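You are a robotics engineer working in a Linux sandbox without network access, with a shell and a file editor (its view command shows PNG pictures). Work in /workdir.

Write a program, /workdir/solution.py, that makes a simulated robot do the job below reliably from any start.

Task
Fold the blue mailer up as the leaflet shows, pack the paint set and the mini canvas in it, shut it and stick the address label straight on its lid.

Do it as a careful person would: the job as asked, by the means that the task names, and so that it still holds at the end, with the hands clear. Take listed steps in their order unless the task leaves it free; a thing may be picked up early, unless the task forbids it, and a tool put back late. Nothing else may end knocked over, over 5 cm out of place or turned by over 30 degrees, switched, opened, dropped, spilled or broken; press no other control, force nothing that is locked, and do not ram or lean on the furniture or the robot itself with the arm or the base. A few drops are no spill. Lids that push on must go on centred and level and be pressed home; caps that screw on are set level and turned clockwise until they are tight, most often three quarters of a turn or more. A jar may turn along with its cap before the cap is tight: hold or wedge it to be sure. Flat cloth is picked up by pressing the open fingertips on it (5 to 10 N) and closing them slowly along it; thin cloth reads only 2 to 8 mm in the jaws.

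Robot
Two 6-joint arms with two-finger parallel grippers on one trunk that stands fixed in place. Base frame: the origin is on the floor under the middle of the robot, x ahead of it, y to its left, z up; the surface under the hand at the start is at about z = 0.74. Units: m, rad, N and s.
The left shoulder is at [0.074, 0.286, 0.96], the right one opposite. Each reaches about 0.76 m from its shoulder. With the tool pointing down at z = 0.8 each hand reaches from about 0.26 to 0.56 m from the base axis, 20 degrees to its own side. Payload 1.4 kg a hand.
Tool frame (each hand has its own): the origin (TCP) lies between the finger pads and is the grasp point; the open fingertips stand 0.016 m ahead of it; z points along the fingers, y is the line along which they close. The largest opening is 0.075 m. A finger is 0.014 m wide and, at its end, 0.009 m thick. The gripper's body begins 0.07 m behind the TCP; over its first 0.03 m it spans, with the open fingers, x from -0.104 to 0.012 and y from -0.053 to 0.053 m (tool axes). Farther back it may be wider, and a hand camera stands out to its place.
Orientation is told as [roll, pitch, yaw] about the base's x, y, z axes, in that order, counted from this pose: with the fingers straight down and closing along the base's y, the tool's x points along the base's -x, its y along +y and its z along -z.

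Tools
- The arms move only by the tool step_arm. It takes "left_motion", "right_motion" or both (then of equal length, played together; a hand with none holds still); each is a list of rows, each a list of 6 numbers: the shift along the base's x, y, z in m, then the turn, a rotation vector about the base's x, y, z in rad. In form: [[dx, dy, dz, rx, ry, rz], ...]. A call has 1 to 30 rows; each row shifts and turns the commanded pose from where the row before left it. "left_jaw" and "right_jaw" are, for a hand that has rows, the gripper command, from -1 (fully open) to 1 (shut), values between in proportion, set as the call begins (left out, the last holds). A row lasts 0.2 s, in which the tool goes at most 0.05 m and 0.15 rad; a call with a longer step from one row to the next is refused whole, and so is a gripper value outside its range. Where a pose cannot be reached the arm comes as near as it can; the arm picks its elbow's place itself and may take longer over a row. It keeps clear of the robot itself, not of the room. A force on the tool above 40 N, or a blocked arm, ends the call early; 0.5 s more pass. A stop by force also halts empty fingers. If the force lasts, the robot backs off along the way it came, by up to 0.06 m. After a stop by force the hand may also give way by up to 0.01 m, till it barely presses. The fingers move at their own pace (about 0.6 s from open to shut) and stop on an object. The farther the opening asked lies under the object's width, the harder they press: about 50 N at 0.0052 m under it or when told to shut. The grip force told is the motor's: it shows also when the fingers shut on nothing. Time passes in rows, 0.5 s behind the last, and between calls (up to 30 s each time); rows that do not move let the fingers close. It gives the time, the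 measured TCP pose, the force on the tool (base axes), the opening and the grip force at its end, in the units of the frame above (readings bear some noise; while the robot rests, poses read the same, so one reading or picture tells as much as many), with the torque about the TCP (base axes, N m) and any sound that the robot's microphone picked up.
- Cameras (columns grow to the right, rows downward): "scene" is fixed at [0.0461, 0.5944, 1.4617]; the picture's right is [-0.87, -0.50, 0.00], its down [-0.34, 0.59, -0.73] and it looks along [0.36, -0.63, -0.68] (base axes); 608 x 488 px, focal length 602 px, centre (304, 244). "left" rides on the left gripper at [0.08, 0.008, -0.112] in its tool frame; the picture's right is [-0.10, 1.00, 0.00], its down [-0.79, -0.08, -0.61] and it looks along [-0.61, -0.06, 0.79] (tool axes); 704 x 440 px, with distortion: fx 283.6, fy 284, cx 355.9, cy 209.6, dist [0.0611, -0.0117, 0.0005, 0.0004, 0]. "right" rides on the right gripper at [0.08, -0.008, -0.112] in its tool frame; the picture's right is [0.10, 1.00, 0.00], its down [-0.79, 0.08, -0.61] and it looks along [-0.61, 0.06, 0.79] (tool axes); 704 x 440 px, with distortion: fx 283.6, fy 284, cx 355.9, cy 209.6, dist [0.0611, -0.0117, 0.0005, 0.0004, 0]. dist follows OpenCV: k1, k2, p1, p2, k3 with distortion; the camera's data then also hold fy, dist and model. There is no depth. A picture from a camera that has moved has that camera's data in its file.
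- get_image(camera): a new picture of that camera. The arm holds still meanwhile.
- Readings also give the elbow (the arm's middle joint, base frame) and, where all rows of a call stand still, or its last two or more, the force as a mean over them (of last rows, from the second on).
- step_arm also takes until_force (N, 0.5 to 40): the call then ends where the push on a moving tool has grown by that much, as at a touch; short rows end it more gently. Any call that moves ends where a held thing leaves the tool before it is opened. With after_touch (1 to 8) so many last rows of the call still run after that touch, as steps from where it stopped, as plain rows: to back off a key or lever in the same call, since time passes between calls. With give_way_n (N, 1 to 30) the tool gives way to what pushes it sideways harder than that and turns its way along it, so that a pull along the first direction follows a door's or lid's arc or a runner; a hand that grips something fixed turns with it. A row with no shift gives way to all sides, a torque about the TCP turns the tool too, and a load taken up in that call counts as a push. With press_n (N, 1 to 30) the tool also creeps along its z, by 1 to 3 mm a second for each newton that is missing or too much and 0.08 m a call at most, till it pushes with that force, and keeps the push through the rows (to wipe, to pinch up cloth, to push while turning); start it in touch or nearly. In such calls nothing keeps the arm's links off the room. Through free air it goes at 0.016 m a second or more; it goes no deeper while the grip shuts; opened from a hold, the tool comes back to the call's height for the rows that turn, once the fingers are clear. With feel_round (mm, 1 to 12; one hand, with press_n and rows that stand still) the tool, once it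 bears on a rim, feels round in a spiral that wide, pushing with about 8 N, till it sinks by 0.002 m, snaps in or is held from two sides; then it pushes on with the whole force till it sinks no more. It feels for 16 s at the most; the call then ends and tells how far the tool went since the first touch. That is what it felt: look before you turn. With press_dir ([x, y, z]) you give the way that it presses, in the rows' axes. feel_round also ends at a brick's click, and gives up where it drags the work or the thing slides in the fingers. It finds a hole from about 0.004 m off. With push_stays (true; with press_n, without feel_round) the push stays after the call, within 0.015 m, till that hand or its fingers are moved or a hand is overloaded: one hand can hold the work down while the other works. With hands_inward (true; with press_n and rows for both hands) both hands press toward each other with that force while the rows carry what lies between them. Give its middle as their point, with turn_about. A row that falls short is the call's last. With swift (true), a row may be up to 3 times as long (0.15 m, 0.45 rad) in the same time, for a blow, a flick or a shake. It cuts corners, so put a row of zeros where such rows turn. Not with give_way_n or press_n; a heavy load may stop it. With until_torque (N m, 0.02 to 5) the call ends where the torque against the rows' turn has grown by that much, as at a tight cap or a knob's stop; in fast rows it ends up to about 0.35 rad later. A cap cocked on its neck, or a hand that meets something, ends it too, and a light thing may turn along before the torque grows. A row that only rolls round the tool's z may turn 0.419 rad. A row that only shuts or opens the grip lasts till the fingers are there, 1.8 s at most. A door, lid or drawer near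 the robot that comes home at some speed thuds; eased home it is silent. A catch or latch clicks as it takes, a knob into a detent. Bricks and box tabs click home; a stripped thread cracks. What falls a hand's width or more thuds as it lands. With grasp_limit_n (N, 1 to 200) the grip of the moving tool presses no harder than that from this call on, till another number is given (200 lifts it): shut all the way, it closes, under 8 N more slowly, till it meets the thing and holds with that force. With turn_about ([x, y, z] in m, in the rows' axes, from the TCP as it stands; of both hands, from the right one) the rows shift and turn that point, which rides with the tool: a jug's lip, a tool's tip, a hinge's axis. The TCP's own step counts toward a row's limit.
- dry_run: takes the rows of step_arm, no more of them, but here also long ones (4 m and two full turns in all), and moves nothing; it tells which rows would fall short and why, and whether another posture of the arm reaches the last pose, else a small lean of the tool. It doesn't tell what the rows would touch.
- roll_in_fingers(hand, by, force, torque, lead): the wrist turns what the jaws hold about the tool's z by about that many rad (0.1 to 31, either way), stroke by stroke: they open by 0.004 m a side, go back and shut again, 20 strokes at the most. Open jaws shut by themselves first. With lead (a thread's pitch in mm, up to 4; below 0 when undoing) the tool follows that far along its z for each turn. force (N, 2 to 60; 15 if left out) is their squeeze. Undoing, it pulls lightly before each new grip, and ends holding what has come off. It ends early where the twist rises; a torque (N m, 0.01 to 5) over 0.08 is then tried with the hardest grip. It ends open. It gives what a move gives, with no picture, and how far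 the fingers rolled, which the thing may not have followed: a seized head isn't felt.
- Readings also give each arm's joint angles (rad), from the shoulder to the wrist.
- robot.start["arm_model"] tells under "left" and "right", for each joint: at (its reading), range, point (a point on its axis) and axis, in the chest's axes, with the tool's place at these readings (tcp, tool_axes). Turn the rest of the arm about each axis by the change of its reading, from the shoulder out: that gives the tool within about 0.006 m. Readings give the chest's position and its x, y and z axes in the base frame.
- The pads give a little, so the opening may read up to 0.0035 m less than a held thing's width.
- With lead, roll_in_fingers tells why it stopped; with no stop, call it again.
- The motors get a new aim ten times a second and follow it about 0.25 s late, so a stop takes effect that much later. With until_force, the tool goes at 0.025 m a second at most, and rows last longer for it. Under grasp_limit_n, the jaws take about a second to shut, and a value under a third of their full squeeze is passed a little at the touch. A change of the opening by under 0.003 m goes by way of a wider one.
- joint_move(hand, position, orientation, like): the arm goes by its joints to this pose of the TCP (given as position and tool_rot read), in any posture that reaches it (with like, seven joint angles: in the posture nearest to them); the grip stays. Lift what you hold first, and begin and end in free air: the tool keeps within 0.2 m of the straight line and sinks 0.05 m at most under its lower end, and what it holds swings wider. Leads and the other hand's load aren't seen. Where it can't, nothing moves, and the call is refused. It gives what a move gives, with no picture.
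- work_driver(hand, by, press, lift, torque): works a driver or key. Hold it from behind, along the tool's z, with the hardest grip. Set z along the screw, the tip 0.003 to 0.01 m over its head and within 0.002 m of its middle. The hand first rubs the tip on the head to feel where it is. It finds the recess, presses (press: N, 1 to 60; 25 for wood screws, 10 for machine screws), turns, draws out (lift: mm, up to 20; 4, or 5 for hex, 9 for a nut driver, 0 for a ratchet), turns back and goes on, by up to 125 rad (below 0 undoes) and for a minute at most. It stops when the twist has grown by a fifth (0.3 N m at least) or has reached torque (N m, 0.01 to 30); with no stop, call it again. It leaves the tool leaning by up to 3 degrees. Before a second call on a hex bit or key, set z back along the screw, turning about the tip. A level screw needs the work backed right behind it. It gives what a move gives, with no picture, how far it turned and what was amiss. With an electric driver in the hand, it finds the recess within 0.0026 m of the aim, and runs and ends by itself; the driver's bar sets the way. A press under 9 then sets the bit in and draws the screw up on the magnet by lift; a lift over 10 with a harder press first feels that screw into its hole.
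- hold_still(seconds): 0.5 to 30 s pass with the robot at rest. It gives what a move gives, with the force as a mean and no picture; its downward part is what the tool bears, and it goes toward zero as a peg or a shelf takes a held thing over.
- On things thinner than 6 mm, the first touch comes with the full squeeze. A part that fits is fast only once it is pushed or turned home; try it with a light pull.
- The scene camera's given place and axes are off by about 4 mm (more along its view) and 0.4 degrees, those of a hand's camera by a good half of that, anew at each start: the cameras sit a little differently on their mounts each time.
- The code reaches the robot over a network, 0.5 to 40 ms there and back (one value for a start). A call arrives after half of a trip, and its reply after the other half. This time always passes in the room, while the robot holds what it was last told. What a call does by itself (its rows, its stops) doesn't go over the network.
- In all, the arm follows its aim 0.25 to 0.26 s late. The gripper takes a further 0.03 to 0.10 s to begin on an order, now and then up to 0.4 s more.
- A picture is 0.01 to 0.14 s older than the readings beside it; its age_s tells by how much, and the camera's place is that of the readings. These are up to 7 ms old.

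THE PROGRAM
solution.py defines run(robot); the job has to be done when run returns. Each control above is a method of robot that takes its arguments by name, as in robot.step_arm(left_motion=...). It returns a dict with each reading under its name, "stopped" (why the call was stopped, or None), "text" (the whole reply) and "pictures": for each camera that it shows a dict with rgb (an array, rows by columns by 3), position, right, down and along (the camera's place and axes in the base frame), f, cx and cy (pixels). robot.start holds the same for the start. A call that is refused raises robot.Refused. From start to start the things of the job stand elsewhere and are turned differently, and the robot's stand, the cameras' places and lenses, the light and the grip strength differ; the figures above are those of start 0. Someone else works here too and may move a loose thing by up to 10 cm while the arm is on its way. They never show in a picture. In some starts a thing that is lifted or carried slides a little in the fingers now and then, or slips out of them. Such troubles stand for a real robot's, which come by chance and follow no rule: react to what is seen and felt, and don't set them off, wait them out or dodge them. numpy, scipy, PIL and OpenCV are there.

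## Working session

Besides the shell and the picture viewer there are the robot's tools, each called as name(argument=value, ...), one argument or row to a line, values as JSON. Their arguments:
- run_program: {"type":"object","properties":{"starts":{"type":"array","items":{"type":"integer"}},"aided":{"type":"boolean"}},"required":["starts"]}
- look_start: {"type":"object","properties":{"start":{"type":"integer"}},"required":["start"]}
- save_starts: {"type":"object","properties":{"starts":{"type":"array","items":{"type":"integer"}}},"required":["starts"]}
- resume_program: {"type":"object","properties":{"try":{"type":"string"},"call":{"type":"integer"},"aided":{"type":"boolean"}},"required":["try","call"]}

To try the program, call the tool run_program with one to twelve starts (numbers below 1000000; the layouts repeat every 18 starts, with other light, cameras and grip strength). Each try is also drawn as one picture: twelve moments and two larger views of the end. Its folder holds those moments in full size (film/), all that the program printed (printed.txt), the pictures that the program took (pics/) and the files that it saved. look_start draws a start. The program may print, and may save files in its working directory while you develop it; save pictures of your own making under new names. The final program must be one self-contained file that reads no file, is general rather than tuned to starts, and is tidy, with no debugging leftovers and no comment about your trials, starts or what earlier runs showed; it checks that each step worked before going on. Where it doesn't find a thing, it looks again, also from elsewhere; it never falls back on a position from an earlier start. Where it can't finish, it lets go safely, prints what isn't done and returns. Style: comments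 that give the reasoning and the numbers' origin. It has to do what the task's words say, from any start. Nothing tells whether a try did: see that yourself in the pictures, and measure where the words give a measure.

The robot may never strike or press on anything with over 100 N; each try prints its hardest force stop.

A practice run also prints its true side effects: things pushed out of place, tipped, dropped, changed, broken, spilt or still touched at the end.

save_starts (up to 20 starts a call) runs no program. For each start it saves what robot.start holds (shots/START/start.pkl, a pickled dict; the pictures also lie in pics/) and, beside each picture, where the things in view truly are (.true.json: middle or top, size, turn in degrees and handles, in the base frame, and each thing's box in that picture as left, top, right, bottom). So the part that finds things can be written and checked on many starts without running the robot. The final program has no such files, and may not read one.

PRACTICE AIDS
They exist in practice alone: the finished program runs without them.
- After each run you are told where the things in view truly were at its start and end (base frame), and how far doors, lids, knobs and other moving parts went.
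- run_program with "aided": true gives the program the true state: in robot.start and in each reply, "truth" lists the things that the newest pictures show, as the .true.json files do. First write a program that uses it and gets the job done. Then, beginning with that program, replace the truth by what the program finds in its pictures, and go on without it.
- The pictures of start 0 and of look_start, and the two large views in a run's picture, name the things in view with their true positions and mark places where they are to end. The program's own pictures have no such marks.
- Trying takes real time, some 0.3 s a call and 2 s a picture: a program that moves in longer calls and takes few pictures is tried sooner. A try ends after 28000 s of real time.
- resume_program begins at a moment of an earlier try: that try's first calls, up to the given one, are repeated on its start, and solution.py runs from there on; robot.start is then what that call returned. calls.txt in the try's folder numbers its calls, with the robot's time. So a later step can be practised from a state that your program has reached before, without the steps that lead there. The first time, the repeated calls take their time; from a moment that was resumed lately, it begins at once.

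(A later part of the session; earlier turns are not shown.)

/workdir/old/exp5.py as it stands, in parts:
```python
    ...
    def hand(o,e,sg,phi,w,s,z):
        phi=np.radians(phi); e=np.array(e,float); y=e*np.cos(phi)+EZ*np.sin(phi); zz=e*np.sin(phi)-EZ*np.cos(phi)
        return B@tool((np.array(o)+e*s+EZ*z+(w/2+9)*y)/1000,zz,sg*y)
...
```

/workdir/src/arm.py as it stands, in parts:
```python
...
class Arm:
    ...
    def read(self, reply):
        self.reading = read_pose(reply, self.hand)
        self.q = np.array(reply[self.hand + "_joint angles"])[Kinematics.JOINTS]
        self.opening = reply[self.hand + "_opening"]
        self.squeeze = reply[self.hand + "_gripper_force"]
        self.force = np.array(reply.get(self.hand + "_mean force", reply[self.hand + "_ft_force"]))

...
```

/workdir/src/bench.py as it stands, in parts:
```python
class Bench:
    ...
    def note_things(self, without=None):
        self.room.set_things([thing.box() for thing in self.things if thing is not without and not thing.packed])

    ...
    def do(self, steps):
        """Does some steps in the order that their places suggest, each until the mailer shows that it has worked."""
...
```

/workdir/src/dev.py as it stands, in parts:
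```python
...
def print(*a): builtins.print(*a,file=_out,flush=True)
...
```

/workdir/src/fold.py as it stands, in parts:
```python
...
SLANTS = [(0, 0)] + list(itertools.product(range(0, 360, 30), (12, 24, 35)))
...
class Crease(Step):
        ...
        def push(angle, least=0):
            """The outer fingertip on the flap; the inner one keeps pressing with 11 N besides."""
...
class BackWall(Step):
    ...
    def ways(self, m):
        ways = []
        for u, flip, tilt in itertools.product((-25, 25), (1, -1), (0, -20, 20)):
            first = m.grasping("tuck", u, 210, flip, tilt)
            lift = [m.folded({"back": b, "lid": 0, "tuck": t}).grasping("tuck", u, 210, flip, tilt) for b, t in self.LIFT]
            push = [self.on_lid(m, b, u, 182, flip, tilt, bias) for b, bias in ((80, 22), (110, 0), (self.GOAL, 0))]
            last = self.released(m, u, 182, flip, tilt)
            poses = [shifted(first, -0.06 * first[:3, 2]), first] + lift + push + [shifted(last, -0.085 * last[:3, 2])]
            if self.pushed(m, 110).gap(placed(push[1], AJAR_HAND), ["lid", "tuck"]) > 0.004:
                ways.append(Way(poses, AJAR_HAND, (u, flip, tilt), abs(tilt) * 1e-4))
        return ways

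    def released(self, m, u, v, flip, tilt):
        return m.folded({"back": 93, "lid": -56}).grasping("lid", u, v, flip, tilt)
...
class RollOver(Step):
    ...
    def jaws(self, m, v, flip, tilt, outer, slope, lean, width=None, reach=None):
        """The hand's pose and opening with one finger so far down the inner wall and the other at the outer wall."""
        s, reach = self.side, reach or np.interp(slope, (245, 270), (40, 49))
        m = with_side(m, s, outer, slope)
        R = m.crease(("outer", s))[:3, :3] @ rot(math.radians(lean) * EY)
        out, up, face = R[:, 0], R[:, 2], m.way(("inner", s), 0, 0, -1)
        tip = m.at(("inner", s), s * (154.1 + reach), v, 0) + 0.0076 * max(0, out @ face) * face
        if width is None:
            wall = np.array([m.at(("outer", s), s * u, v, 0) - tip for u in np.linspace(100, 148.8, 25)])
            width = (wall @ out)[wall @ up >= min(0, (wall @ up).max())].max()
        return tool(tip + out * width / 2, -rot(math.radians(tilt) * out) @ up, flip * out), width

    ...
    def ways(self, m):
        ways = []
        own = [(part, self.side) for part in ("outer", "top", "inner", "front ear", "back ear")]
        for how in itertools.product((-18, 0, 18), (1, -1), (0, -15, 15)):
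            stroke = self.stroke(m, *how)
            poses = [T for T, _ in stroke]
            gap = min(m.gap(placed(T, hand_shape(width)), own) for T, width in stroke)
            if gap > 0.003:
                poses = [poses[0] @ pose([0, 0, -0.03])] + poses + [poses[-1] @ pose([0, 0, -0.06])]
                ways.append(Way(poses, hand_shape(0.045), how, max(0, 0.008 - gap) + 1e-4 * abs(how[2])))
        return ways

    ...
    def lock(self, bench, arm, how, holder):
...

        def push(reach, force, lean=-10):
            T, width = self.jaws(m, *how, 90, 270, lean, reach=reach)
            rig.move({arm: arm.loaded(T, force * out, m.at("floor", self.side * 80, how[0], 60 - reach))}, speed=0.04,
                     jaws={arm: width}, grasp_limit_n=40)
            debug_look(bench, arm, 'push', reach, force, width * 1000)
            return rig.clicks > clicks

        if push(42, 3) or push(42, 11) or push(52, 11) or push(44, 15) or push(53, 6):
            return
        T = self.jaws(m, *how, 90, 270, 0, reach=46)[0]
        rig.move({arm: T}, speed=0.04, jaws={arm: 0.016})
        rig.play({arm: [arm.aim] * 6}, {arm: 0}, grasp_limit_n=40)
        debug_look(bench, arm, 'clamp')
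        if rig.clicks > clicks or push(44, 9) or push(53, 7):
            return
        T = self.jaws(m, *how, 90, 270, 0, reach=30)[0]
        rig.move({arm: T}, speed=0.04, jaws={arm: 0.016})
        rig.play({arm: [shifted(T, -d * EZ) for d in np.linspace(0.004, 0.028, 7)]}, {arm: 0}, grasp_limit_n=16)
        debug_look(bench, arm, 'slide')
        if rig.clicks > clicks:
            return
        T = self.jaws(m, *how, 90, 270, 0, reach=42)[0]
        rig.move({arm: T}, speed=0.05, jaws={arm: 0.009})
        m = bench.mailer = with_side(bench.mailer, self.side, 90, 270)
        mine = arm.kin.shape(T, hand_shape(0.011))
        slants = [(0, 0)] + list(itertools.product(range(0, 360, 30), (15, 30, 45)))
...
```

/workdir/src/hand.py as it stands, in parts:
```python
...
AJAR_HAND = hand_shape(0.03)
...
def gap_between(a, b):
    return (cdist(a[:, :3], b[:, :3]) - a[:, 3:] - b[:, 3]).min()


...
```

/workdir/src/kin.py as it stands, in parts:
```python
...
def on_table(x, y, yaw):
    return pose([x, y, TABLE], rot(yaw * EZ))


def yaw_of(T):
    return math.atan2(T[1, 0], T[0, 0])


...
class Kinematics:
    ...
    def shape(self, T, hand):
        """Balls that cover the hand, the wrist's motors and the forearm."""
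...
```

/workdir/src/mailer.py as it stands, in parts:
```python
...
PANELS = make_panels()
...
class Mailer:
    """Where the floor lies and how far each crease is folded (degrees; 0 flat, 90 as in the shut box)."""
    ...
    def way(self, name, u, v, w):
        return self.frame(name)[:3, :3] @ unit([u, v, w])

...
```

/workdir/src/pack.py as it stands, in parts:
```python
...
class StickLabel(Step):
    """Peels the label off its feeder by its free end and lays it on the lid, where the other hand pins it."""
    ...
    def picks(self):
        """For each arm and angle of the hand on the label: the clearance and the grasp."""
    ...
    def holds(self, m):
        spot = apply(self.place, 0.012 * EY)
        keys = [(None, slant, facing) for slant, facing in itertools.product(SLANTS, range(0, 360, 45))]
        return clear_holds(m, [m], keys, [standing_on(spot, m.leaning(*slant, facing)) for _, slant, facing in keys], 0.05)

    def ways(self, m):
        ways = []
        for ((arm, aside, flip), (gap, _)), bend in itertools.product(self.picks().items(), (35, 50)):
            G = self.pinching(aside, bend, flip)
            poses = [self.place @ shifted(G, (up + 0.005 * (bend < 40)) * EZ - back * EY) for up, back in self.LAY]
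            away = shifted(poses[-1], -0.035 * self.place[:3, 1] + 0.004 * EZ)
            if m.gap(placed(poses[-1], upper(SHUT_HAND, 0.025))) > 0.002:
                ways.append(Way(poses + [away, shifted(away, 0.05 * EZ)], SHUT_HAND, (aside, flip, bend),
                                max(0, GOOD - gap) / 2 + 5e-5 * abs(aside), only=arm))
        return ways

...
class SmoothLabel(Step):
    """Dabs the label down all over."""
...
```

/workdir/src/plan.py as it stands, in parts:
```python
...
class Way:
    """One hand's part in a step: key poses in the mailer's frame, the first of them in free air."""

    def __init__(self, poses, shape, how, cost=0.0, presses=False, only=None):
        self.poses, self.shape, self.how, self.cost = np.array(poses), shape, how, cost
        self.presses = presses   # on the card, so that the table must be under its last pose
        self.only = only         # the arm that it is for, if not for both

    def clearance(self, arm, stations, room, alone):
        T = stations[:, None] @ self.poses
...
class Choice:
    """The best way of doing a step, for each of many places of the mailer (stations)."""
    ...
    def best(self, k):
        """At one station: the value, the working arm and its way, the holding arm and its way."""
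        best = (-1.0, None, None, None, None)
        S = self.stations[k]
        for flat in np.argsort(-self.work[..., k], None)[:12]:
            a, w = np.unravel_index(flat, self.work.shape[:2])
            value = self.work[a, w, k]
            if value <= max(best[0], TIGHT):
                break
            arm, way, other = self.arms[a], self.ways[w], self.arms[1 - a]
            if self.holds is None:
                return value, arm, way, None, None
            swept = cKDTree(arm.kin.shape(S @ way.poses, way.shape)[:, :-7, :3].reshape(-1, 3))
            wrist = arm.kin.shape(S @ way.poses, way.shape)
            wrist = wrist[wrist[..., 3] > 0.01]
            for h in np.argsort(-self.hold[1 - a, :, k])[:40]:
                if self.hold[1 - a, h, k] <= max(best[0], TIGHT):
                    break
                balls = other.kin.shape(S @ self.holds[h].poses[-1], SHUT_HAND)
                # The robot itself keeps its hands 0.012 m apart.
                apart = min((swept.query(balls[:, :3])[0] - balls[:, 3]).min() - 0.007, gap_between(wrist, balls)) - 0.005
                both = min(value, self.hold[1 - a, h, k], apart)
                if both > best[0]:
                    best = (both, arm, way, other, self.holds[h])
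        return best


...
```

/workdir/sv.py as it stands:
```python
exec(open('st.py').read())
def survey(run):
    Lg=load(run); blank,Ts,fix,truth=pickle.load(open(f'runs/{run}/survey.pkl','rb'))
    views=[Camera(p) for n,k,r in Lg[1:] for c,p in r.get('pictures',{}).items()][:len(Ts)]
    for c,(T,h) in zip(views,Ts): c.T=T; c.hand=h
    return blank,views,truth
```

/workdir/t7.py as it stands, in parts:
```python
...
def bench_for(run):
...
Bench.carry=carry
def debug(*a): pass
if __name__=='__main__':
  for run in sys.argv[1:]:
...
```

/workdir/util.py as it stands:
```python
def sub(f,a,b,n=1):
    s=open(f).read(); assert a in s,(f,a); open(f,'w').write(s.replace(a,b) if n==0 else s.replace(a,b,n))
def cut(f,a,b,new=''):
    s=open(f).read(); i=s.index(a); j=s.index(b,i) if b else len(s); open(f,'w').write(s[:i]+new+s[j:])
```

```bash
cd /workdir; python - <<'E'
exec(open('/workdir/util.py').read())
f='src/fold.py'
sub(f,"(245, 270), (40, 49))","(245, 270), (40, 47))")
sub(f,"itertools.product((-18, 0, 18), (1, -1), (0, -15, 15))","itertools.product((-26, -18, 18, 26), (1, -1), (0, -8, 8, -15, 15))")
sub(f,"if push(42, 3) or push(42, 11) or push(52, 11) or push(44, 15) or push(53, 6):","if push(40, 3) or push(40, 11) or push(49, 11) or push(41, 15) or push(50, 6):")
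sub(f,"push(44, 9) or push(53, 7)","push(42, 9) or push(50, 7)")
sub(f,"reach=46)[0]","reach=44)[0]")
sub(f,"reach=30)[0]","reach=26)[0]")
sub(f,"np.linspace(0.004, 0.028, 7)","np.linspace(0.004, 0.024, 7)")
E
(python t7.py 073_start2 073_start5 074_start15 > /tmp/a.txt 2>&1 &) ; python t7.py 073_start11 074_start8 074_start4 2>&1; sleep 20; cat /tmp/a.txt
```

```text
 073_start11 aside canvas [ 0.45 -0.28] [ 0.44 -0.48] right -12 aside paint set [ 0.33 -0.38] [ 0.34 -0.44] right 0 <tuck flap> slide r tuck 25 <front flap> <wing flap> <wing flap> slide r front 22 <top flap> <top flap> slide r ('wing', 1) 8 <back wall> slide r ('inner', -1) 16 <back ear in> <front ear in> <front ear in> <back ear in> slide r ('inner', -1) 3 <side wall> slide r ('inner', -1) 4 <side wall over> <side wall> <side wall over> <tuck flap> < pack the paint set right (1, 0) > < pack the canvas right (1, 0) > <lid> slide r lid 8 <label left (-20, -1, 35) (None, (240, 24), 90) 180 > <label down> time 147

 074_start8 <top flap> <top flap> slide l ('inner', 1) 20 <front flap> <wing flap> <wing flap> <tuck flap> slide r ('wing', 1) 11 <back wall> <front ear in> slide l front 16 <front ear in> <back ear in> <back ear in> slide r ('inner', -1) 3 <side wall> slide r ('inner', -1) 2 <side wall over> <side wall> <side wall over> <tuck flap> < pack the paint set right (1, -12) > < pack the canvas right (1, -12) > slide r ('outer', -1) 3 <lid> slide l lid 9 <label right (20, 1, 35) (None, (270, 24), 90) 180 > slide l lid 3 <label down> time 133

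 074_start4 <top flap> <tuck flap> slide r ('inner', 1) 9 <front flap> <top flap> <wing flap> slide r ('wing', -1) 11 <wing flap> slide r ('wing', 1) 9 <back wall> <front ear in> slide l ('inner', 1) 12 <back ear in> slide r ('inner', -1) 6 <back ear in> <front ear in> slide r ('inner', -1) 4 <side wall> slide r ('inner', -1) 4 <side wall over> <side wall> <side wall over> <tuck flap> < pack the paint set right (1, 0) > < pack the canvas right (1, 0) > <lid> !! there is no room to stick the label on
 time 71

 073_start2 <top flap> <top flap> slide r ('inner', -1) 21 <front flap> <tuck flap> <wing flap> <wing flap> slide r ('wing', -1) 3 <back wall> slide r ('inner', -1) 10 <front ear in> <back ear in> <front ear in> <back ear in> <side wall> slide r ('inner', -1) 3 <side wall over> <side wall> <side wall over> <tuck flap> < pack the paint set right (1, 0) > < pack the canvas right (1, -12) > slide r ('outer', -1) 3 <lid> slide r lid 17 <label right (20, 1, 35) (None, (300, 35), 90) 180 > <label down> time 84

 073_start5 aside canvas [ 0.44 -0.15] [ 0.56 -0.36] right -12 <top flap> <top flap> slide l ('inner', 1) 14 <tuck flap> <wing flap> <front flap> <wing flap> <back wall> slide l ('inner', 1) 9 <back ear in> <back ear in> <front ear in> <front ear in> slide r ('inner', -1) 2 <side wall> <side wall over> slide r ('inner', -1) 2 <side wall> <side wall over> <tuck flap> < pack the paint set right (1, -12) > < pack the canvas right (1, -12) > slide r ('outer', -1) 4 <lid> slide r lid 2 slide l lid 6 <label left (0, -1, 35) (None, (240, 35), 90) 180 > slide l lid 4 <label down> time 143

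 074_start15 <front flap> slide r front 11 <tuck flap> <top flap> <wing flap> slide r ('inner', 1) 11 <top flap> slide l ('inner', -1) 16 <wing flap> slide r ('wing', -1) 8 <back wall> <front ear in> slide l front 16 <front ear in> <back ear in> <back ear in> slide r ('inner', -1) 3 <side wall> <side wall over> slide r ('inner', -1) 2 <side wall> <side wall over> <tuck flap> aside paint set [ 0.23 -0.21] [ 0.48 -0.42] right 12 < pack the paint set right (1, 0) > < pack the canvas right (1, -12) > slide r ('outer', -1) 3 <lid> !! there is no room to stick the label on
 time 56
```

```bash
cd /workdir; python - <<'E'
exec(open('/workdir/util.py').read())
f='src/plan.py'
sub(f,"presses=False, only=None):","presses=False, only=None, shared=slice(None)):")
sub(f,"        self.only = only         # the arm that it is for, if not for both\n","        self.only = only         # the arm that it is for, if not for both\n        self.shared = shared     # the poses at which the other hand is there too\n")
sub(f,'''            swept = cKDTree(arm.kin.shape(S @ way.poses, way.shape)[:, :-7, :3].reshape(-1, 3))
            wrist = arm.kin.shape(S @ way.poses, way.shape)
''','''            wrist = arm.kin.shape(S @ way.poses[way.shared], way.shape)
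            swept = cKDTree(wrist[:, :-7, :3].reshape(-1, 3))
''')
sub('src/fold.py',"ways.append(Way(poses, AJAR_HAND, (u, flip, tilt), abs(tilt) * 1e-4))\n        return ways\n\n    def released","ways.append(Way(poses, AJAR_HAND, (u, flip, tilt), abs(tilt) * 1e-4, shared=slice(-2)))\n        return ways\n\n    def released")
sub('src/fold.py',"for b, bias in ((80, 22), (110, 0), (self.GOAL, 0))]","for b, bias in ((80, 22), (110, 0), (140, 0), (self.GOAL, 0))]")
f='src/pack.py'
sub(f,"5e-5 * abs(aside), only=arm))","5e-5 * abs(aside), only=arm, shared=slice(-3, None)))")
sub(f,'''        keys = [(None, slant, facing) for slant, facing in itertools.product(SLANTS, range(0, 360, 45))]
''','''        slants = [(0, 0)] + list(itertools.product(math.degrees(yaw_of(self.place)) + np.arange(0, 181, 45), (15, 30)))
        keys = list(itertools.product([None], slants, range(0, 360, 45)))
''')
sub('t7.py',"def debug(*a): pass","def debug(*a):\n    if a[0]=='station' and os.environ.get('V'): print(a[1:],end='')")
E
cat > t11.py <<'E'
exec(open('t7.py').read().split("if __name__")[0])
for run in sys.argv[1:]:
    b=bench_for(run); t=time.time(); print('\n',run,b.label.T[:2,3],end='')
    for g in b.goods: g.packed=True
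    b.note_things()
    m=Mailer(on_table(0.38,-0.05,0.5),{k:90.0 for k in PANELS if k!='floor'}); b.mailer=m
    s=StickLabel(b,0); print({(a.hand[0],x,f):round(g[0]*1000) for (a,x,f),g in s.picks().items()})
    try: b.do([StickLabel(b,0),StickLabel(b,180)]); b.do([SmoothLabel()])
    except Trouble as e: print(' !!',e)
    print(' time',round(time.time()-t),flush=True)
E
export V=1; (python t11.py 073_start2 073_start5 074_start15 > /tmp/a.txt 2>&1 &) ; python t11.py 073_start11 074_start8 074_start4 2>&1; sleep 10; cat /tmp/a.txt
```

```text
 073_start11 [0.35 0.23]{('l', 0, 1): 25, ('l', 0, -1): 17, ('l', 20, 1): 26, ('l', -20, 1): 16, ('l', -20, -1): 23, ('l', 40, 1): 26, ('l', -40, 1): 19, ('l', -40, -1): 26, ('r', 20, -1): 26, ('r', 40, -1): 26}
 <label left (0, -1, 35) (None, (np.float64(180.0), 30), 90) 180 > <label down> time 33

 074_start8 [0.51 0.29]{('l', 0, 1): 26, ('l', 0, -1): 26, ('l', 20, 1): 26, ('l', -20, 1): 26, ('l', -20, -1): 26, ('l', 40, 1): 26, ('l', -40, 1): 26, ('l', -40, -1): 26, ('r', 20, 1): 14, ('r', 40, 1): 20, ('r', 40, -1): 26}
 <label left (0, -1, 35) (None, (np.float64(180.0), 30), 90) 180 > <label down> time 33

 074_start4 [0.45 0.28]{('l', 0, 1): 25, ('l', 0, -1): 26, ('l', 20, 1): 26, ('l', 20, -1): 26, ('l', -20, -1): 26, ('l', 40, 1): 26, ('l', 40, -1): 26, ('l', -40, -1): 26}
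 <label left (0, -1, 35) (None, (np.float64(180.0), 30), 90) 180 > <label down> time 37

 073_start2 [0.47 0.21]{('l', 0, 1): 26, ('l', 20, 1): 26, ('l', -20, 1): 26, ('l', -40, 1): 26, ('l', -40, -1): 10, ('r', 0, 1): 24, ('r', 0, -1): 26, ('r', 20, 1): 26, ('r', 20, -1): 26, ('r', -20, 1): 5, ('r', -20, -1): 16, ('r', 40, 1): 26, ('r', 40, -1): 26}
 <label left (0, 1, 35) (None, (np.float64(270.0), 30), 90) 180 > <label down> time 36

 073_start5 [0.4  0.39]{('l', 0, 1): 25, ('l', 0, -1): 26, ('l', 20, 1): 26, ('l', 20, -1): 25, ('l', -20, -1): 26, ('l', 40, 1): 26, ('l', 40, -1): 26, ('l', -40, -1): 26}
 <label left (0, -1, 35) (None, (np.float64(180.0), 30), 90) 180 > <label down> time 40

 074_start15 [0.28 0.33]{('l', 0, 1): 7, ('l', 20, 1): 18, ('l', 40, 1): 26, ('l', -40, -1): 3, ('r', 40, 1): 9}
 <label left (0, 1, 35) (None, (np.float64(270.0), 30), 90) 180 > <label down> time 17
```

```bash
cd /workdir; python - <<'E'
exec(open('/workdir/util.py').read())
f='src/plan.py'
cut(f,"            wrist = arm.kin.shape(S @ way.poses[way.shared]","            for h in np.argsort",'''            swept = arm.kin.shape(S @ way.poses[way.shared], way.shape).reshape(-1, 4)
            small, large = swept[swept[:, 3] < 0.01], swept[swept[:, 3] >= 0.01]
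            tree = cKDTree(small[:, :3])
''')
cut(f,"                # The robot itself keeps its hands","                both = min(",'''                distance, nearest = tree.query(balls[:, :3])
                # The robot itself keeps its hands 0.012 m apart.
                apart = min((distance - balls[:, 3] - small[nearest, 3]).min(), gap_between(large, balls)) - 0.007
''')
E
grep -n "def shape" -A14 src/kin.py
cat >> t11.py <<'E'
    c=Choice(StickLabel(b,180),b); print(c.best(0)[0],c.work.max(),c.hold.max(),len(c.ways),len(c.holds))
E
export V=1; (python t11.py 073_start2 074_start15 > /tmp/a.txt 2>&1 &) ; python t11.py 073_start11 074_start4 2>&1; sleep 3; cat /tmp/a.txt
```

```text
177:    def shape(self, T, hand):
178-        """Balls that cover the hand, the wrist's motors and the forearm."""
179-        _, (wrist, pitch_joint, elbow), outward = self.layout(T)
180-        centres = [wrist + 0.064 * outward] + [pitch_joint + s * (elbow - pitch_joint) for s in np.linspace(0, 1, 6)]
181-        centres = np.stack(centres, -2)
182-        # The radii include the margin that the robot keeps between its arms.
183-        radii = np.broadcast_to(np.c_[[0.042, 0.045] + [0.036] * 5], centres.shape[:-1] + (1,))
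184-        return np.concatenate([placed(T, hand), np.concatenate([centres, radii], -1)], -2)

 073_start11 [0.35 0.23]{('l', 0, 1): 25, ('l', 0, -1): 17, ('l', 20, 1): 26, ('l', -20, 1): 16, ('l', -20, -1): 23, ('l', 40, 1): 26, ('l', -40, 1): 19, ('l', -40, -1): 26, ('r', 20, -1): 26, ('r', 40, -1): 26}
 <label left (0, -1, 35) (None, (np.float64(180.0), 30), 90) 180 > <label down> time 3
0.01578649620497656 0.028 0.028 17 88

 074_start4 [0.45 0.28]{('l', 0, 1): 25, ('l', 0, -1): 26, ('l', 20, 1): 26, ('l', 20, -1): 26, ('l', -20, -1): 26, ('l', 40, 1): 26, ('l', 40, -1): 26, ('l', -40, -1): 26}
 <label left (0, -1, 35) (None, (np.float64(180.0), 30), 90) 180 > <label down> time 2
0.01578649620497656 0.028 0.028 13 88

 073_start2 [0.47 0.21]{('l', 0, 1): 26, ('l', 20, 1): 26, ('l', -20, 1): 26, ('l', -40, 1): 26, ('l', -40, -1): 10, ('r', 0, 1): 24, ('r', 0, -1): 26, ('r', 20, 1): 26, ('r', 20, -1): 26, ('r', -20, 1): 5, ('r', -20, -1): 16, ('r', 40, 1): 26, ('r', 40, -1): 26}
 <label left (0, 1, 35) (None, (np.float64(270.0), 30), 90) 180 > <label down> time 3
0.015006952080847777 0.028 0.028 23 88

 074_start15 [0.28 0.33]{('l', 0, 1): 7, ('l', 20, 1): 18, ('l', 40, 1): 26, ('l', -40, -1): 3, ('r', 40, 1): 9}
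 <label left (0, 1, 35) (None, (np.float64(270.0), 30), 90) 180 > <label down> time 2
0.015006952080847777 0.027 0.028 5 88
```

```bash
cd /workdir; python - <<'E'
exec(open('/workdir/util.py').read())
sub('src/plan.py',"small[nearest, 3]).min(), gap_between(large, balls)) - 0.007","small[nearest, 3]).min() - 0.007, gap_between(large, balls) - 0.003)")
E
./b e49
```

```text
(no output)
```

run_program(
  starts=[2,8,11,15,4,5],
  aided=true,
)

```text
start 2: the program ran to its end; ended at 955 s after 638 calls; force stops 7, the hardest at 51 N; side effects: post mailer right side is still touched; post mailer right inner is still touched; picture: runs/077_start2/film.png
truly, at the start (base frame, m): blue mailer middle [0.362, -0.122, 0.742], turned -110.0 degrees; paint set middle [0.399, -0.403, 0.749], turned 56.0 degrees; blue mailer inside top [0.365, -0.123, 0.743], turned -110.0 degrees; mini canvas middle [0.26, -0.441, 0.748], turned -75.0 degrees; address label middle [0.471, 0.217, 0.815], turned -59.0 degrees; blue mailer right inner wall middle [0.298, -0.293, 0.742], turned to -0.0 degrees (shut 90.0, open 0.0); blue mailer left front ear middle [0.326, 0.004, 0.742], turned to -0.0 degrees (shut 90.0, open 0.0); blue mailer right wall top middle [0.309, -0.263, 0.742], turned to -0.0 degrees (shut 90.0, open 0.0); blue mailer front wall middle [0.288, -0.095, 0.742], turned to -0.0 degrees (shut 90.0, open 0.0); blue mailer right outer wall middle [0.32, -0.233, 0.742], turned to -0.0 degrees (shut 90.0, open 0.0); blue mailer right back ear middle [0.397, -0.248, 0.742], turned to -0.0 degrees (shut 90.0, open 0.0); blue mailer left outer wall middle [0.403, -0.011, 0.742], turned to -0.0 degrees (shut 90.0, open 0.0); blue mailer right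 front ear middle [0.252, -0.195, 0.742], turned to -0.0 degrees (shut 90.0, open 0.0); blue mailer left wall top middle [0.414, 0.019, 0.742], turned to -0.0 degrees (shut 90.0, open 0.0); blue mailer left inner wall middle [0.425, 0.049, 0.742], turned to -0.0 degrees (shut 90.0, open 0.0); easel cheek middle [0.331, -0.558, 0.827], turned -90.0 degrees
truly, at the end (base frame, m): blue mailer middle [0.387, -0.104, 0.774], turned 78.0 degrees; paint set middle [0.399, -0.403, 0.749], turned 56.0 degrees; blue mailer inside top [0.383, -0.104, 0.776], turned 78.0 degrees; mini canvas middle [0.26, -0.441, 0.748], turned -75.0 degrees; address label middle [0.457, 0.205, 0.772], turned -60.0 degrees; blue mailer right back ear middle [0.367, -0.022, 0.822], turned to 89.1 degrees (shut 90.0, open 0.0); blue mailer right inner wall middle [0.397, -0.043, 0.827], turned to 108.0 degrees (shut 90.0, open 0.0); blue mailer right outer wall middle [0.402, -0.025, 0.823], turned to 88.9 degrees (shut 90.0, open 0.0); blue mailer right wall top middle [0.398, -0.034, 0.853], turned to 47.5 degrees (shut 90.0, open 0.0); blue mailer right front ear middle [0.433, -0.037, 0.826], turned to 89.1 degrees (shut 90.0, open 0.0); blue mailer back wall middle [0.33, -0.098, 0.799], turned to 77.7 degrees (shut 90.0, open 0.0); blue mailer left inner wall middle [0.35, -0.265, 0.772], turned to 38.7 degrees (shut 90.0, open 0.0); blue mailer left back ear middle [0.332, -0.187, 0.784], turned to 80.0 degrees (shut 90.0, open 0.0); blue mailer right lid wing middle [0.294, -0.024, 0.873], turned to 84.0 degrees (shut 90.0, open 0.0); blue mailer left lid wing middle [0.262, -0.174, 0.838], turned to 85.8 degrees (shut 90.0, open 0.0); blue mailer left front ear middle [0.398, -0.203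, 0.787], turned to 77.5 degrees (shut 90.0, open 0.0)
truly, parts that move: blue mailer right inner wall turns from 90 (shut) to 0 (open) degrees: -0 at the start, -0.1 to 121.9 on the way, 108 at the end; blue mailer left front ear turns from 90 (shut) to 0 (open) degrees: -0 at the start, -22.8 to 132.4 on the way, 77.5 at the end; blue mailer right wall top turns from 90 (shut) to 0 (open) degrees: -0 at the start, -0.1 to 65.7 on the way, 47.5 at the end; blue mailer front wall turns from 90 (shut) to 0 (open) degrees: -0 at the start, -0 to 144.5 on the way, 81.3 at the end; blue mailer right outer wall turns from 90 (shut) to 0 (open) degrees: -0 at the start, -0.3 to 90.6 on the way, 88.9 at the end; blue mailer right back ear turns from 90 (shut) to 0 (open) degrees: -0 at the start, -24.9 to 137.2 on the way, 89.1 at the end; blue mailer left outer wall turns from 90 (shut) to 0 (open) degrees: -0 at the start, -0.2 to 10.8 on the way, 10.8 at the end; blue mailer right front ear turns from 90 (shut) to 0 (open) degrees: -0 at the start, -22.8 to 132.3 on the way, 89.1 at the end

start 8: the program ran to its end; ended at 826 s after 538 calls; force stops 6, the hardest at 54 N; side effects: none; picture: runs/077_start8/film.png
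truly, at the start (base frame, m): blue mailer middle [0.346, 0.087, 0.741], turned -81.0 degrees; paint set middle [0.423, -0.217, 0.749], turned -72.0 degrees; blue mailer inside top [0.35, 0.087, 0.743], turned -81.0 degrees; mini canvas middle [0.323, -0.234, 0.748], turned -78.0 degrees; address label middle [0.511, 0.295, 0.815], turned -74.0 degrees; blue mailer right inner wall middle [0.374, -0.094, 0.741], turned to -0.0 degrees (shut 90.0, open 0.0); blue mailer right wall top middle [0.369, -0.062, 0.741], turned to -0.0 degrees (shut 90.0, open 0.0); blue mailer right front ear middle [0.286, -0.03, 0.741], turned to -0.0 degrees (shut 90.0, open 0.0); blue mailer right outer wall middle [0.364, -0.03, 0.741], turned to -0.0 degrees (shut 90.0, open 0.0); blue mailer right back ear middle [0.438, -0.006, 0.741], turned to 0.0 degrees (shut 90.0, open 0.0); blue mailer front wall middle [0.268, 0.074, 0.741], turned to 0.0 degrees (shut 90.0, open 0.0); blue mailer back wall middle [0.423, 0.099, 0.741], turned to -0.0 degrees (shut 90.0, open 0.0); blue mailer right lid wing middle [0.515, 0.014, 0.741], turned to 0.0 degrees (shut 90.0, open 0.0); blue mailer left inner wall middle [0.317, 0.267, 0.741], turned to -0.0 degrees (shut 90.0, open 0.0); blue mailer lid middle [0.499, 0.111, 0.741], turned to -0.0 degrees (shut 90.0, open 0.0); easel cheek middle [0.381, -0.408, 0.827], turned -90.0 degrees
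truly, at the end (base frame, m): blue mailer middle [0.437, 0.128, 0.741], turned -171.0 degrees; paint set middle [0.423, -0.217, 0.749], turned -72.0 degrees; blue mailer inside top [0.437, 0.124, 0.743], turned -171.0 degrees; mini canvas middle [0.323, -0.234, 0.748], turned -78.0 degrees; address label middle [0.511, 0.295, 0.815], turned -74.0 degrees; blue mailer front wall middle [0.429, 0.183, 0.77], turned to 77.7 degrees (shut 90.0, open 0.0); blue mailer tuck flap middle [0.46, -0.023, 0.86], turned to -31.2 degrees (shut 90.0, open 0.0); blue mailer right front ear middle [0.324, 0.167, 0.769], turned to -1.1 degrees (shut 90.0, open 0.0); blue mailer right outer wall middle [0.32, 0.11, 0.742], turned to 0.6 degrees (shut 90.0, open 0.0); blue mailer right inner wall middle [0.282, 0.105, 0.775], turned to 36.9 degrees (shut 90.0, open 0.0); blue mailer right lid wing middle [0.372, 0.017, 0.803], turned to 80.9 degrees (shut 90.0, open 0.0); blue mailer right wall top middle [0.289, 0.106, 0.745], turned to 43.5 degrees (shut 90.0, open 0.0); blue mailer back wall middle [0.448, 0.051, 0.747], turned to 9.7 degrees (shut 90.0, open 0.0); blue mailer lid middle [0.455, 0.009, 0.797], turned to 64.0 degrees (shut 90.0, open 0.0); blue mailer right back ear middle [0.343, 0.036, 0.747], turned to 1.2 degrees (shut 90.0, open 0.0); blue mailer left front ear middle [0.534, 0.198, 0.769], turned to -1.1 degrees (shut 90.0, open 0.0)
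truly, parts that move: blue mailer right inner wall turns from 90 (shut) to 0 (open) degrees: -0 at the start, -0 to 72.8 on the way, 36.9 at the end; blue mailer right wall top turns from 90 (shut) to 0 (open) degrees: -0 at the start, -0.1 to 88.1 on the way, 43.5 at the end; blue mailer right front ear turns from 90 (shut) to 0 (open) degrees: -0 at the start, -4.6 to 1.2 on the way, -1.1 at the end; blue mailer right outer wall turns from 90 (shut) to 0 (open) degrees: -0 at the start, -0.2 to 2.3 on the way, 0.6 at the end; blue mailer right back ear turns from 90 (shut) to 0 (open) degrees: 0 at the start, 0 to 1.7 on the way, 1.2 at the end; blue mailer front wall turns from 90 (shut) to 0 (open) degrees: 0 at the start, 0 to 136.2 on the way, 77.7 at the end; blue mailer back wall turns from 90 (shut) to 0 (open) degrees: -0 at the start, -0.1 to 68.2 on the way, 9.7 at the end; blue mailer right lid wing turns from 90 (shut) to 0 (open) degrees: 0 at the start, 0 to 140.5 on the way, 80.9 at the end
EXC

start 11: the program ran to its end; ended at 1093 s after 720 calls; force stops 8, the hardest at 44 N; side effects: post mailer right side is still touched; post mailer right inner is still touched; picture: runs/077_start11/film.png
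truly, at the start (base frame, m): blue mailer middle [0.225, -0.173, 0.741], turned -91.0 degrees; paint set middle [0.339, -0.382, 0.749], turned -135.0 degrees; blue mailer inside top [0.229, -0.174, 0.743], turned -91.0 degrees; mini canvas middle [0.452, -0.282, 0.75], turned 59.0 degrees; address label middle [0.352, 0.23, 0.815], turned -88.0 degrees; blue mailer right outer wall middle [0.224, -0.291, 0.741], turned to 0.0 degrees (shut 90.0, open 0.0); blue mailer right wall top middle [0.223, -0.324, 0.741], turned to -0.0 degrees (shut 90.0, open 0.0); blue mailer right back ear middle [0.301, -0.281, 0.741], turned to 0.0 degrees (shut 90.0, open 0.0); blue mailer right inner wall middle [0.223, -0.356, 0.741], turned to -0.0 degrees (shut 90.0, open 0.0); blue mailer left back ear middle [0.303, -0.068, 0.741], turned to 0.0 degrees (shut 90.0, open 0.0); blue mailer left wall top middle [0.227, -0.023, 0.741], turned to -0.0 degrees (shut 90.0, open 0.0); blue mailer left outer wall middle [0.226, -0.055, 0.741], turned to -0.0 degrees (shut 90.0, open 0.0); blue mailer left inner wall middle [0.227, 0.009, 0.741], turned to -0.0 degrees (shut 90.0, open 0.0); blue mailer right front ear middle [0.147, -0.279, 0.741], turned to 0.0 degrees (shut 90.0, open 0.0); blue mailer right lid wing middle [0.379, -0.274, 0.741], turned to 0.0 degrees (shut 90.0, open 0.0); blue mailer back wall middle [0.304, -0.174, 0.741], turned to -0.0 degrees (shut 90.0, open 0.0)
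truly, at the end (base frame, m): blue mailer middle [0.386, -0.15, 0.769], turned 71.0 degrees; paint set middle [0.331, -0.445, 0.749], turned -146.0 degrees; blue mailer inside top [0.382, -0.149, 0.77], turned 71.0 degrees; mini canvas middle [0.442, -0.475, 0.748], turned 0.0 degrees; address label middle [0.352, 0.23, 0.815], turned -88.0 degrees; blue mailer right back ear middle [0.378, -0.065, 0.815], turned to 88.9 degrees (shut 90.0, open 0.0); blue mailer right inner wall middle [0.404, -0.091, 0.82], turned to 98.3 degrees (shut 90.0, open 0.0); blue mailer right outer wall middle [0.411, -0.072, 0.815], turned to 88.2 degrees (shut 90.0, open 0.0); blue mailer right wall top middle [0.408, -0.079, 0.845], turned to 53.0 degrees (shut 90.0, open 0.0); blue mailer right front ear middle [0.446, -0.088, 0.82], turned to 88.7 degrees (shut 90.0, open 0.0); blue mailer back wall middle [0.331, -0.137, 0.795], turned to 78.4 degrees (shut 90.0, open 0.0); blue mailer right lid wing middle [0.306, -0.057, 0.868], turned to 82.6 degrees (shut 90.0, open 0.0); blue mailer left back ear middle [0.323, -0.226, 0.782], turned to 79.8 degrees (shut 90.0, open 0.0); blue mailer left inner wall middle [0.331, -0.31, 0.768], turned to 34.6 degrees (shut 90.0, open 0.0); blue mailer left lid wing middle [0.256, -0.205, 0.838], turned to 84.4 degrees (shut 90.0, open 0.0); blue mailer left front ear middle [0.392, -0.251, 0.786], turned to 77.8 degrees (shut 90.0, open 0.0)
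truly, parts that move: blue mailer right outer wall turns from 90 (shut) to 0 (open) degrees: 0 at the start, -0.3 to 90.8 on the way, 88.2 at the end; blue mailer right wall top turns from 90 (shut) to 0 (open) degrees: -0 at the start, -0.2 to 80.1 on the way, 53 at the end; blue mailer right back ear turns from 90 (shut) to 0 (open) degrees: 0 at the start, -34.4 to 136.1 on the way, 88.9 at the end; blue mailer right inner wall turns from 90 (shut) to 0 (open) degrees: -0 at the start, -0.2 to 119.9 on the way, 98.3 at the end; blue mailer left back ear turns from 90 (shut) to 0 (open) degrees: 0 at the start, -34.4 to 136.4 on the way, 79.8 at the end; blue mailer left wall top turns from 90 (shut) to 0 (open) degrees: -0 at the start, -0.2 to 73.7 on the way, 25 at the end; blue mailer left outer wall turns from 90 (shut) to 0 (open) degrees: -0 at the start, -0.5 to 6.3 on the way, 6.3 at the end; blue mailer left inner wall turns from 90 (shut) to 0 (open) degrees: -0 at the start, -0.1 to 76.8 on the way, 34.6 at the end

start 15: the program ran to its end; ended at 842 s after 551 calls; force stops 6, the hardest at 46 N; side effects: post mailer right side is still touched; post mailer right inner is still touched; picture: runs/077_start15/film.png
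truly, at the start (base frame, m): blue mailer middle [0.393, 0.045, 0.742], turned 68.0 degrees; paint set middle [0.235, -0.211, 0.749], turned 154.0 degrees; blue mailer inside top [0.39, 0.047, 0.743], turned 68.0 degrees; mini canvas middle [0.36, -0.314, 0.748], turned -110.0 degrees; address label middle [0.283, 0.324, 0.815], turned -66.0 degrees; blue mailer left inner wall middle [0.326, -0.125, 0.742], turned to -0.0 degrees (shut 90.0, open 0.0); blue mailer left wall top middle [0.338, -0.095, 0.742], turned to -0.0 degrees (shut 90.0, open 0.0); blue mailer left outer wall middle [0.35, -0.064, 0.742], turned to -0.0 degrees (shut 90.0, open 0.0); blue mailer back wall middle [0.32, 0.074, 0.742], turned to -0.0 degrees (shut 90.0, open 0.0); blue mailer lid middle [0.249, 0.103, 0.742], turned to -0.0 degrees (shut 90.0, open 0.0); blue mailer right back ear middle [0.361, 0.172, 0.742], turned to -0.0 degrees (shut 90.0, open 0.0); blue mailer right lid wing middle [0.285, 0.194, 0.742], turned to -0.0 degrees (shut 90.0, open 0.0); blue mailer left back ear middle [0.283, -0.025, 0.742], turned to -0.0 degrees (shut 90.0, open 0.0); blue mailer left front ear middle [0.426, -0.082, 0.742], turned to -0.0 degrees (shut 90.0, open 0.0); blue mailer tuck flap middle [0.181, 0.129, 0.742], turned to 0.0 degrees (shut 90.0, open 0.0); blue mailer right outer wall middle [0.437, 0.155, 0.742], turned to -0.0 degrees (shut 90.0, open 0.0)
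truly, at the end (base frame, m): blue mailer middle [0.403, 0.051, 0.76], turned 80.0 degrees; paint set middle [0.235, -0.211, 0.749], turned 154.0 degrees; blue mailer inside top [0.399, 0.051, 0.762], turned 80.0 degrees; mini canvas middle [0.36, -0.314, 0.748], turned -110.0 degrees; blue mailer right wall top middle [0.416, 0.129, 0.834], turned to 45.5 degrees (shut 90.0, open 0.0); blue mailer right inner wall middle [0.413, 0.11, 0.813], turned to 93.2 degrees (shut 90.0, open 0.0); blue mailer right back ear middle [0.383, 0.136, 0.804], turned to 88.5 degrees (shut 90.0, open 0.0); blue mailer right outer wall middle [0.417, 0.134, 0.803], turned to 86.8 degrees (shut 90.0, open 0.0); blue mailer right front ear middle [0.45, 0.123, 0.805], turned to 88.5 degrees (shut 90.0, open 0.0); blue mailer right lid wing middle [0.311, 0.135, 0.857], turned to 83.0 degrees (shut 90.0, open 0.0); blue mailer back wall middle [0.347, 0.057, 0.788], turned to 77.4 degrees (shut 90.0, open 0.0); blue mailer left back ear middle [0.352, -0.034, 0.778], turned to 80.1 degrees (shut 90.0, open 0.0); blue mailer left inner wall middle [0.372, -0.115, 0.769], turned to 32.1 degrees (shut 90.0, open 0.0); blue mailer left lid wing middle [0.283, -0.02, 0.834], turned to 84.6 degrees (shut 90.0, open 0.0); blue mailer left front ear middle [0.42, -0.047, 0.779], turned to 78.4 degrees (shut 90.0, open 0.0); blue mailer left wall top middle [0.376, -0.096, 0.744], turned to 29.7 degrees (shut 90.0, open 0.0)
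truly, parts that move: blue mailer left inner wall turns from 90 (shut) to 0 (open) degrees: -0 at the start, -0.2 to 73.4 on the way, 32.1 at the end; blue mailer left wall top turns from 90 (shut) to 0 (open) degrees: -0 at the start, -0.1 to 82.9 on the way, 29.7 at the end; blue mailer left outer wall turns from 90 (shut) to 0 (open) degrees: -0 at the start, -0.2 to 4 on the way, 4 at the end; blue mailer back wall turns from 90 (shut) to 0 (open) degrees: -0 at the start, -0.3 to 150.5 on the way, 77.4 at the end; blue mailer lid turns from 90 (shut) to 0 (open) degrees: -0 at the start, -117.6 to 9.5 on the way, -66.4 at the end; blue mailer right back ear turns from 90 (shut) to 0 (open) degrees: -0 at the start, -37.7 to 133.3 on the way, 88.5 at the end; blue mailer right lid wing turns from 90 (shut) to 0 (open) degrees: -0 at the start, -0 to 141.2 on the way, 83 at the end; blue mailer left back ear turns from 90 (shut) to 0 (open) degrees: -0 at the start, -37.7 to 136.5 on the way, 80.1 at the end

start 4: the program ran to its end; ended at 729 s after 475 calls; force stops 5, the hardest at 60 N; side effects: none; picture: runs/077_start4/film.png
truly, at the start (base frame, m): blue mailer middle [0.295, -0.082, 0.741], turned -79.0 degrees; paint set middle [0.488, -0.398, 0.749], turned -180.0 degrees; blue mailer inside top [0.298, -0.081, 0.743], turned -79.0 degrees; mini canvas middle [0.471, -0.295, 0.748], turned 128.0 degrees; address label middle [0.465, 0.283, 0.815], turned -108.0 degrees; blue mailer left outer wall middle [0.273, 0.034, 0.741], turned to -0.0 degrees (shut 90.0, open 0.0); blue mailer left wall top middle [0.267, 0.066, 0.741], turned to -0.0 degrees (shut 90.0, open 0.0); blue mailer left inner wall middle [0.261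, 0.098, 0.741], turned to -0.0 degrees (shut 90.0, open 0.0); blue mailer left back ear middle [0.351, 0.037, 0.741], turned to 0.0 degrees (shut 90.0, open 0.0); blue mailer left front ear middle [0.199, 0.009, 0.741], turned to -0.0 degrees (shut 90.0, open 0.0); easel cheek middle [0.331, -0.508, 0.827], turned -90.0 degrees; easel cheek middle [0.331, -0.55, 0.827], turned -90.0 degrees; blue mailer back wall middle [0.372, -0.068, 0.741], turned to -0.0 degrees (shut 90.0, open 0.0); blue mailer front wall middle [0.218, -0.096, 0.741], turned to 0.0 degrees (shut 90.0, open 0.0); blue mailer left lid wing middle [0.429, 0.043, 0.741], turned to 0.0 degrees (shut 90.0, open 0.0); cross bar middle [0.33, -0.592, 0.764], turned 0.0 degrees
truly, at the end (base frame, m): blue mailer middle [0.403, -0.099, 0.741], turned 2.0 degrees; paint set middle [0.488, -0.398, 0.749], turned -180.0 degrees; blue mailer inside top [0.403, -0.095, 0.743], turned 2.0 degrees; mini canvas middle [0.471, -0.295, 0.748], turned 128.0 degrees; address label middle [0.465, 0.283, 0.815], turned -108.0 degrees; blue mailer tuck flap middle [0.399, 0.044, 0.867], turned to -31.5 degrees (shut 90.0, open 0.0); blue mailer front wall middle [0.404, -0.152, 0.77], turned to 81.6 degrees (shut 90.0, open 0.0); blue mailer left front ear middle [0.298, -0.155, 0.769], turned to -0.5 degrees (shut 90.0, open 0.0); blue mailer lid middle [0.4, 0.017, 0.802], turned to 64.3 degrees (shut 90.0, open 0.0); blue mailer left lid wing middle [0.321, -0.006, 0.806], turned to 84.2 degrees (shut 90.0, open 0.0); blue mailer left outer wall middle [0.285, -0.102, 0.742], turned to 0.1 degrees (shut 90.0, open 0.0); blue mailer back wall middle [0.401, -0.021, 0.749], turned to 13.9 degrees (shut 90.0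, open 0.0); blue mailer left inner wall middle [0.244, -0.104, 0.774], turned to 38.2 degrees (shut 90.0, open 0.0); blue mailer right front ear middle [0.511, -0.149, 0.769], turned to -0.5 degrees (shut 90.0, open 0.0); blue mailer left back ear middle [0.295, -0.026, 0.749], turned to 1.4 degrees (shut 90.0, open 0.0); blue mailer left wall top middle [0.253, -0.103, 0.744], turned to 38.8 degrees (shut 90.0, open 0.0)
truly, parts that move: blue mailer left outer wall turns from 90 (shut) to 0 (open) degrees: -0 at the start, -0.2 to 2.3 on the way, 0.1 at the end; blue mailer left wall top turns from 90 (shut) to 0 (open) degrees: -0 at the start, -0 to 77.7 on the way, 38.8 at the end; blue mailer left inner wall turns from 90 (shut) to 0 (open) degrees: -0 at the start, -0.6 to 75.4 on the way, 38.2 at the end; blue mailer left back ear turns from 90 (shut) to 0 (open) degrees: 0 at the start, 0 to 1.5 on the way, 1.4 at the end; blue mailer left front ear turns from 90 (shut) to 0 (open) degrees: -0 at the start, -13.6 to 0.2 on the way, -0.5 at the end; blue mailer back wall turns from 90 (shut) to 0 (open) degrees: -0 at the start, -0.2 to 73.2 on the way, 13.9 at the end; blue mailer front wall turns from 90 (shut) to 0 (open) degrees: 0 at the start, 0 to 141.3 on the way, 81.6 at the end; blue mailer left lid wing turns from 90 (shut) to 0 (open) degrees: 0 at the start, 0 to 143.9 on the way, 84.2 at the end
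EXC

start 5: the program ran to its end; ended at 888 s after 573 calls; force stops 7, the hardest at 46 N; side effects: none; picture: runs/077_start5/film.png
truly, at the start (base frame, m): blue mailer middle [0.421, 0.09, 0.741], turned -123.0 degrees; paint set middle [0.453, -0.285, 0.749], turned 134.0 degrees; blue mailer inside top [0.425, 0.088, 0.743], turned -123.0 degrees; mini canvas middle [0.441, -0.152, 0.748], turned 21.0 degrees; address label middle [0.399, 0.395, 0.815], turned -87.0 degrees; blue mailer right inner wall middle [0.322, -0.063, 0.741], turned to -0.0 degrees (shut 90.0, open 0.0); blue mailer right wall top middle [0.34, -0.036, 0.741], turned to -0.0 degrees (shut 90.0, open 0.0); blue mailer right outer wall middle [0.358, -0.009, 0.741], turned to -0.0 degrees (shut 90.0, open 0.0); blue mailer right back ear middle [0.429, -0.041, 0.741], turned to 0.0 degrees (shut 90.0, open 0.0); blue mailer right front ear middle [0.299, 0.043, 0.741], turned to -0.0 degrees (shut 90.0, open 0.0); blue mailer right lid wing middle [0.499, -0.076, 0.741], turned to 0.0 degrees (shut 90.0, open 0.0); blue mailer front wall middle [0.356, 0.133, 0.741], turned to 0.0 degrees (shut 90.0, open 0.0); blue mailer left front ear middle [0.414, 0.221, 0.741], turned to -0.0 degrees (shut 90.0, open 0.0); blue mailer back wall middle [0.488, 0.048, 0.741], turned to -0.0 degrees (shut 90.0, open 0.0); blue mailer lid middle [0.552, 0.006, 0.741], turned to -0.0 degrees (shut 90.0, open 0.0); blue mailer left outer wall middle [0.485, 0.19, 0.741], turned to -0.0 degrees (shut 90.0, open 0.0)
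truly, at the end (base frame, m): blue mailer middle [0.388, -0.012, 0.741], turned 3.0 degrees; paint set middle [0.453, -0.285, 0.749], turned 134.0 degrees; blue mailer inside top [0.387, -0.008, 0.743], turned 3.0 degrees; mini canvas middle [0.558, -0.357, 0.748], turned -30.0 degrees; blue mailer tuck flap middle [0.38, 0.136, 0.863], turned to -38.0 degrees (shut 90.0, open 0.0); blue mailer front wall middle [0.391, -0.068, 0.77], turned to 75.9 degrees (shut 90.0, open 0.0); blue mailer left front ear middle [0.285, -0.073, 0.769], turned to -1.1 degrees (shut 90.0, open 0.0); blue mailer lid middle [0.381, 0.105, 0.801], turned to 64.2 degrees (shut 90.0, open 0.0); blue mailer left outer wall middle [0.27, -0.018, 0.742], turned to 0.4 degrees (shut 90.0, open 0.0); blue mailer left lid wing middle [0.303, 0.081, 0.805], turned to 82.8 degrees (shut 90.0, open 0.0); blue mailer back wall middle [0.383, 0.066, 0.748], turned to 12.8 degrees (shut 90.0, open 0.0); blue mailer right front ear middle [0.497, -0.062, 0.769], turned to -1.1 degrees (shut 90.0, open 0.0); blue mailer left inner wall middle [0.228, -0.02, 0.774], turned to 37.6 degrees (shut 90.0, open 0.0); blue mailer right lid wing middle [0.463, 0.089, 0.805], turned to 79.6 degrees (shut 90.0, open 0.0); blue mailer left back ear middle [0.278, 0.059, 0.748], turned to 1.4 degrees (shut 90.0, open 0.0); blue mailer left wall top middle [0.238, -0.02, 0.744], turned to 37.0 degrees (shut 90.0, open 0.0)
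truly, parts that move: blue mailer right inner wall turns from 90 (shut) to 0 (open) degrees: -0 at the start, -0.5 to 74.8 on the way, 36.7 at the end; blue mailer right wall top turns from 90 (shut) to 0 (open) degrees: -0 at the start, -0 to 80.7 on the way, 37.7 at the end; blue mailer right outer wall turns from 90 (shut) to 0 (open) degrees: -0 at the start, -0.2 to 1.1 on the way, 0.2 at the end; blue mailer right back ear turns from 90 (shut) to 0 (open) degrees: 0 at the start, 0 to 1.4 on the way, 0.9 at the end; blue mailer right front ear turns from 90 (shut) to 0 (open) degrees: -0 at the start, -3 to 1.3 on the way, -1.1 at the end; blue mailer right lid wing turns from 90 (shut) to 0 (open) degrees: 0 at the start, 0 to 140.3 on the way, 79.6 at the end; blue mailer front wall turns from 90 (shut) to 0 (open) degrees: 0 at the start, 0 to 135.4 on the way, 75.9 at the end; blue mailer left front ear turns from 90 (shut) to 0 (open) degrees: -0 at the start, -3 to 0.2 on the way, -1.1 at the end
EXC
```

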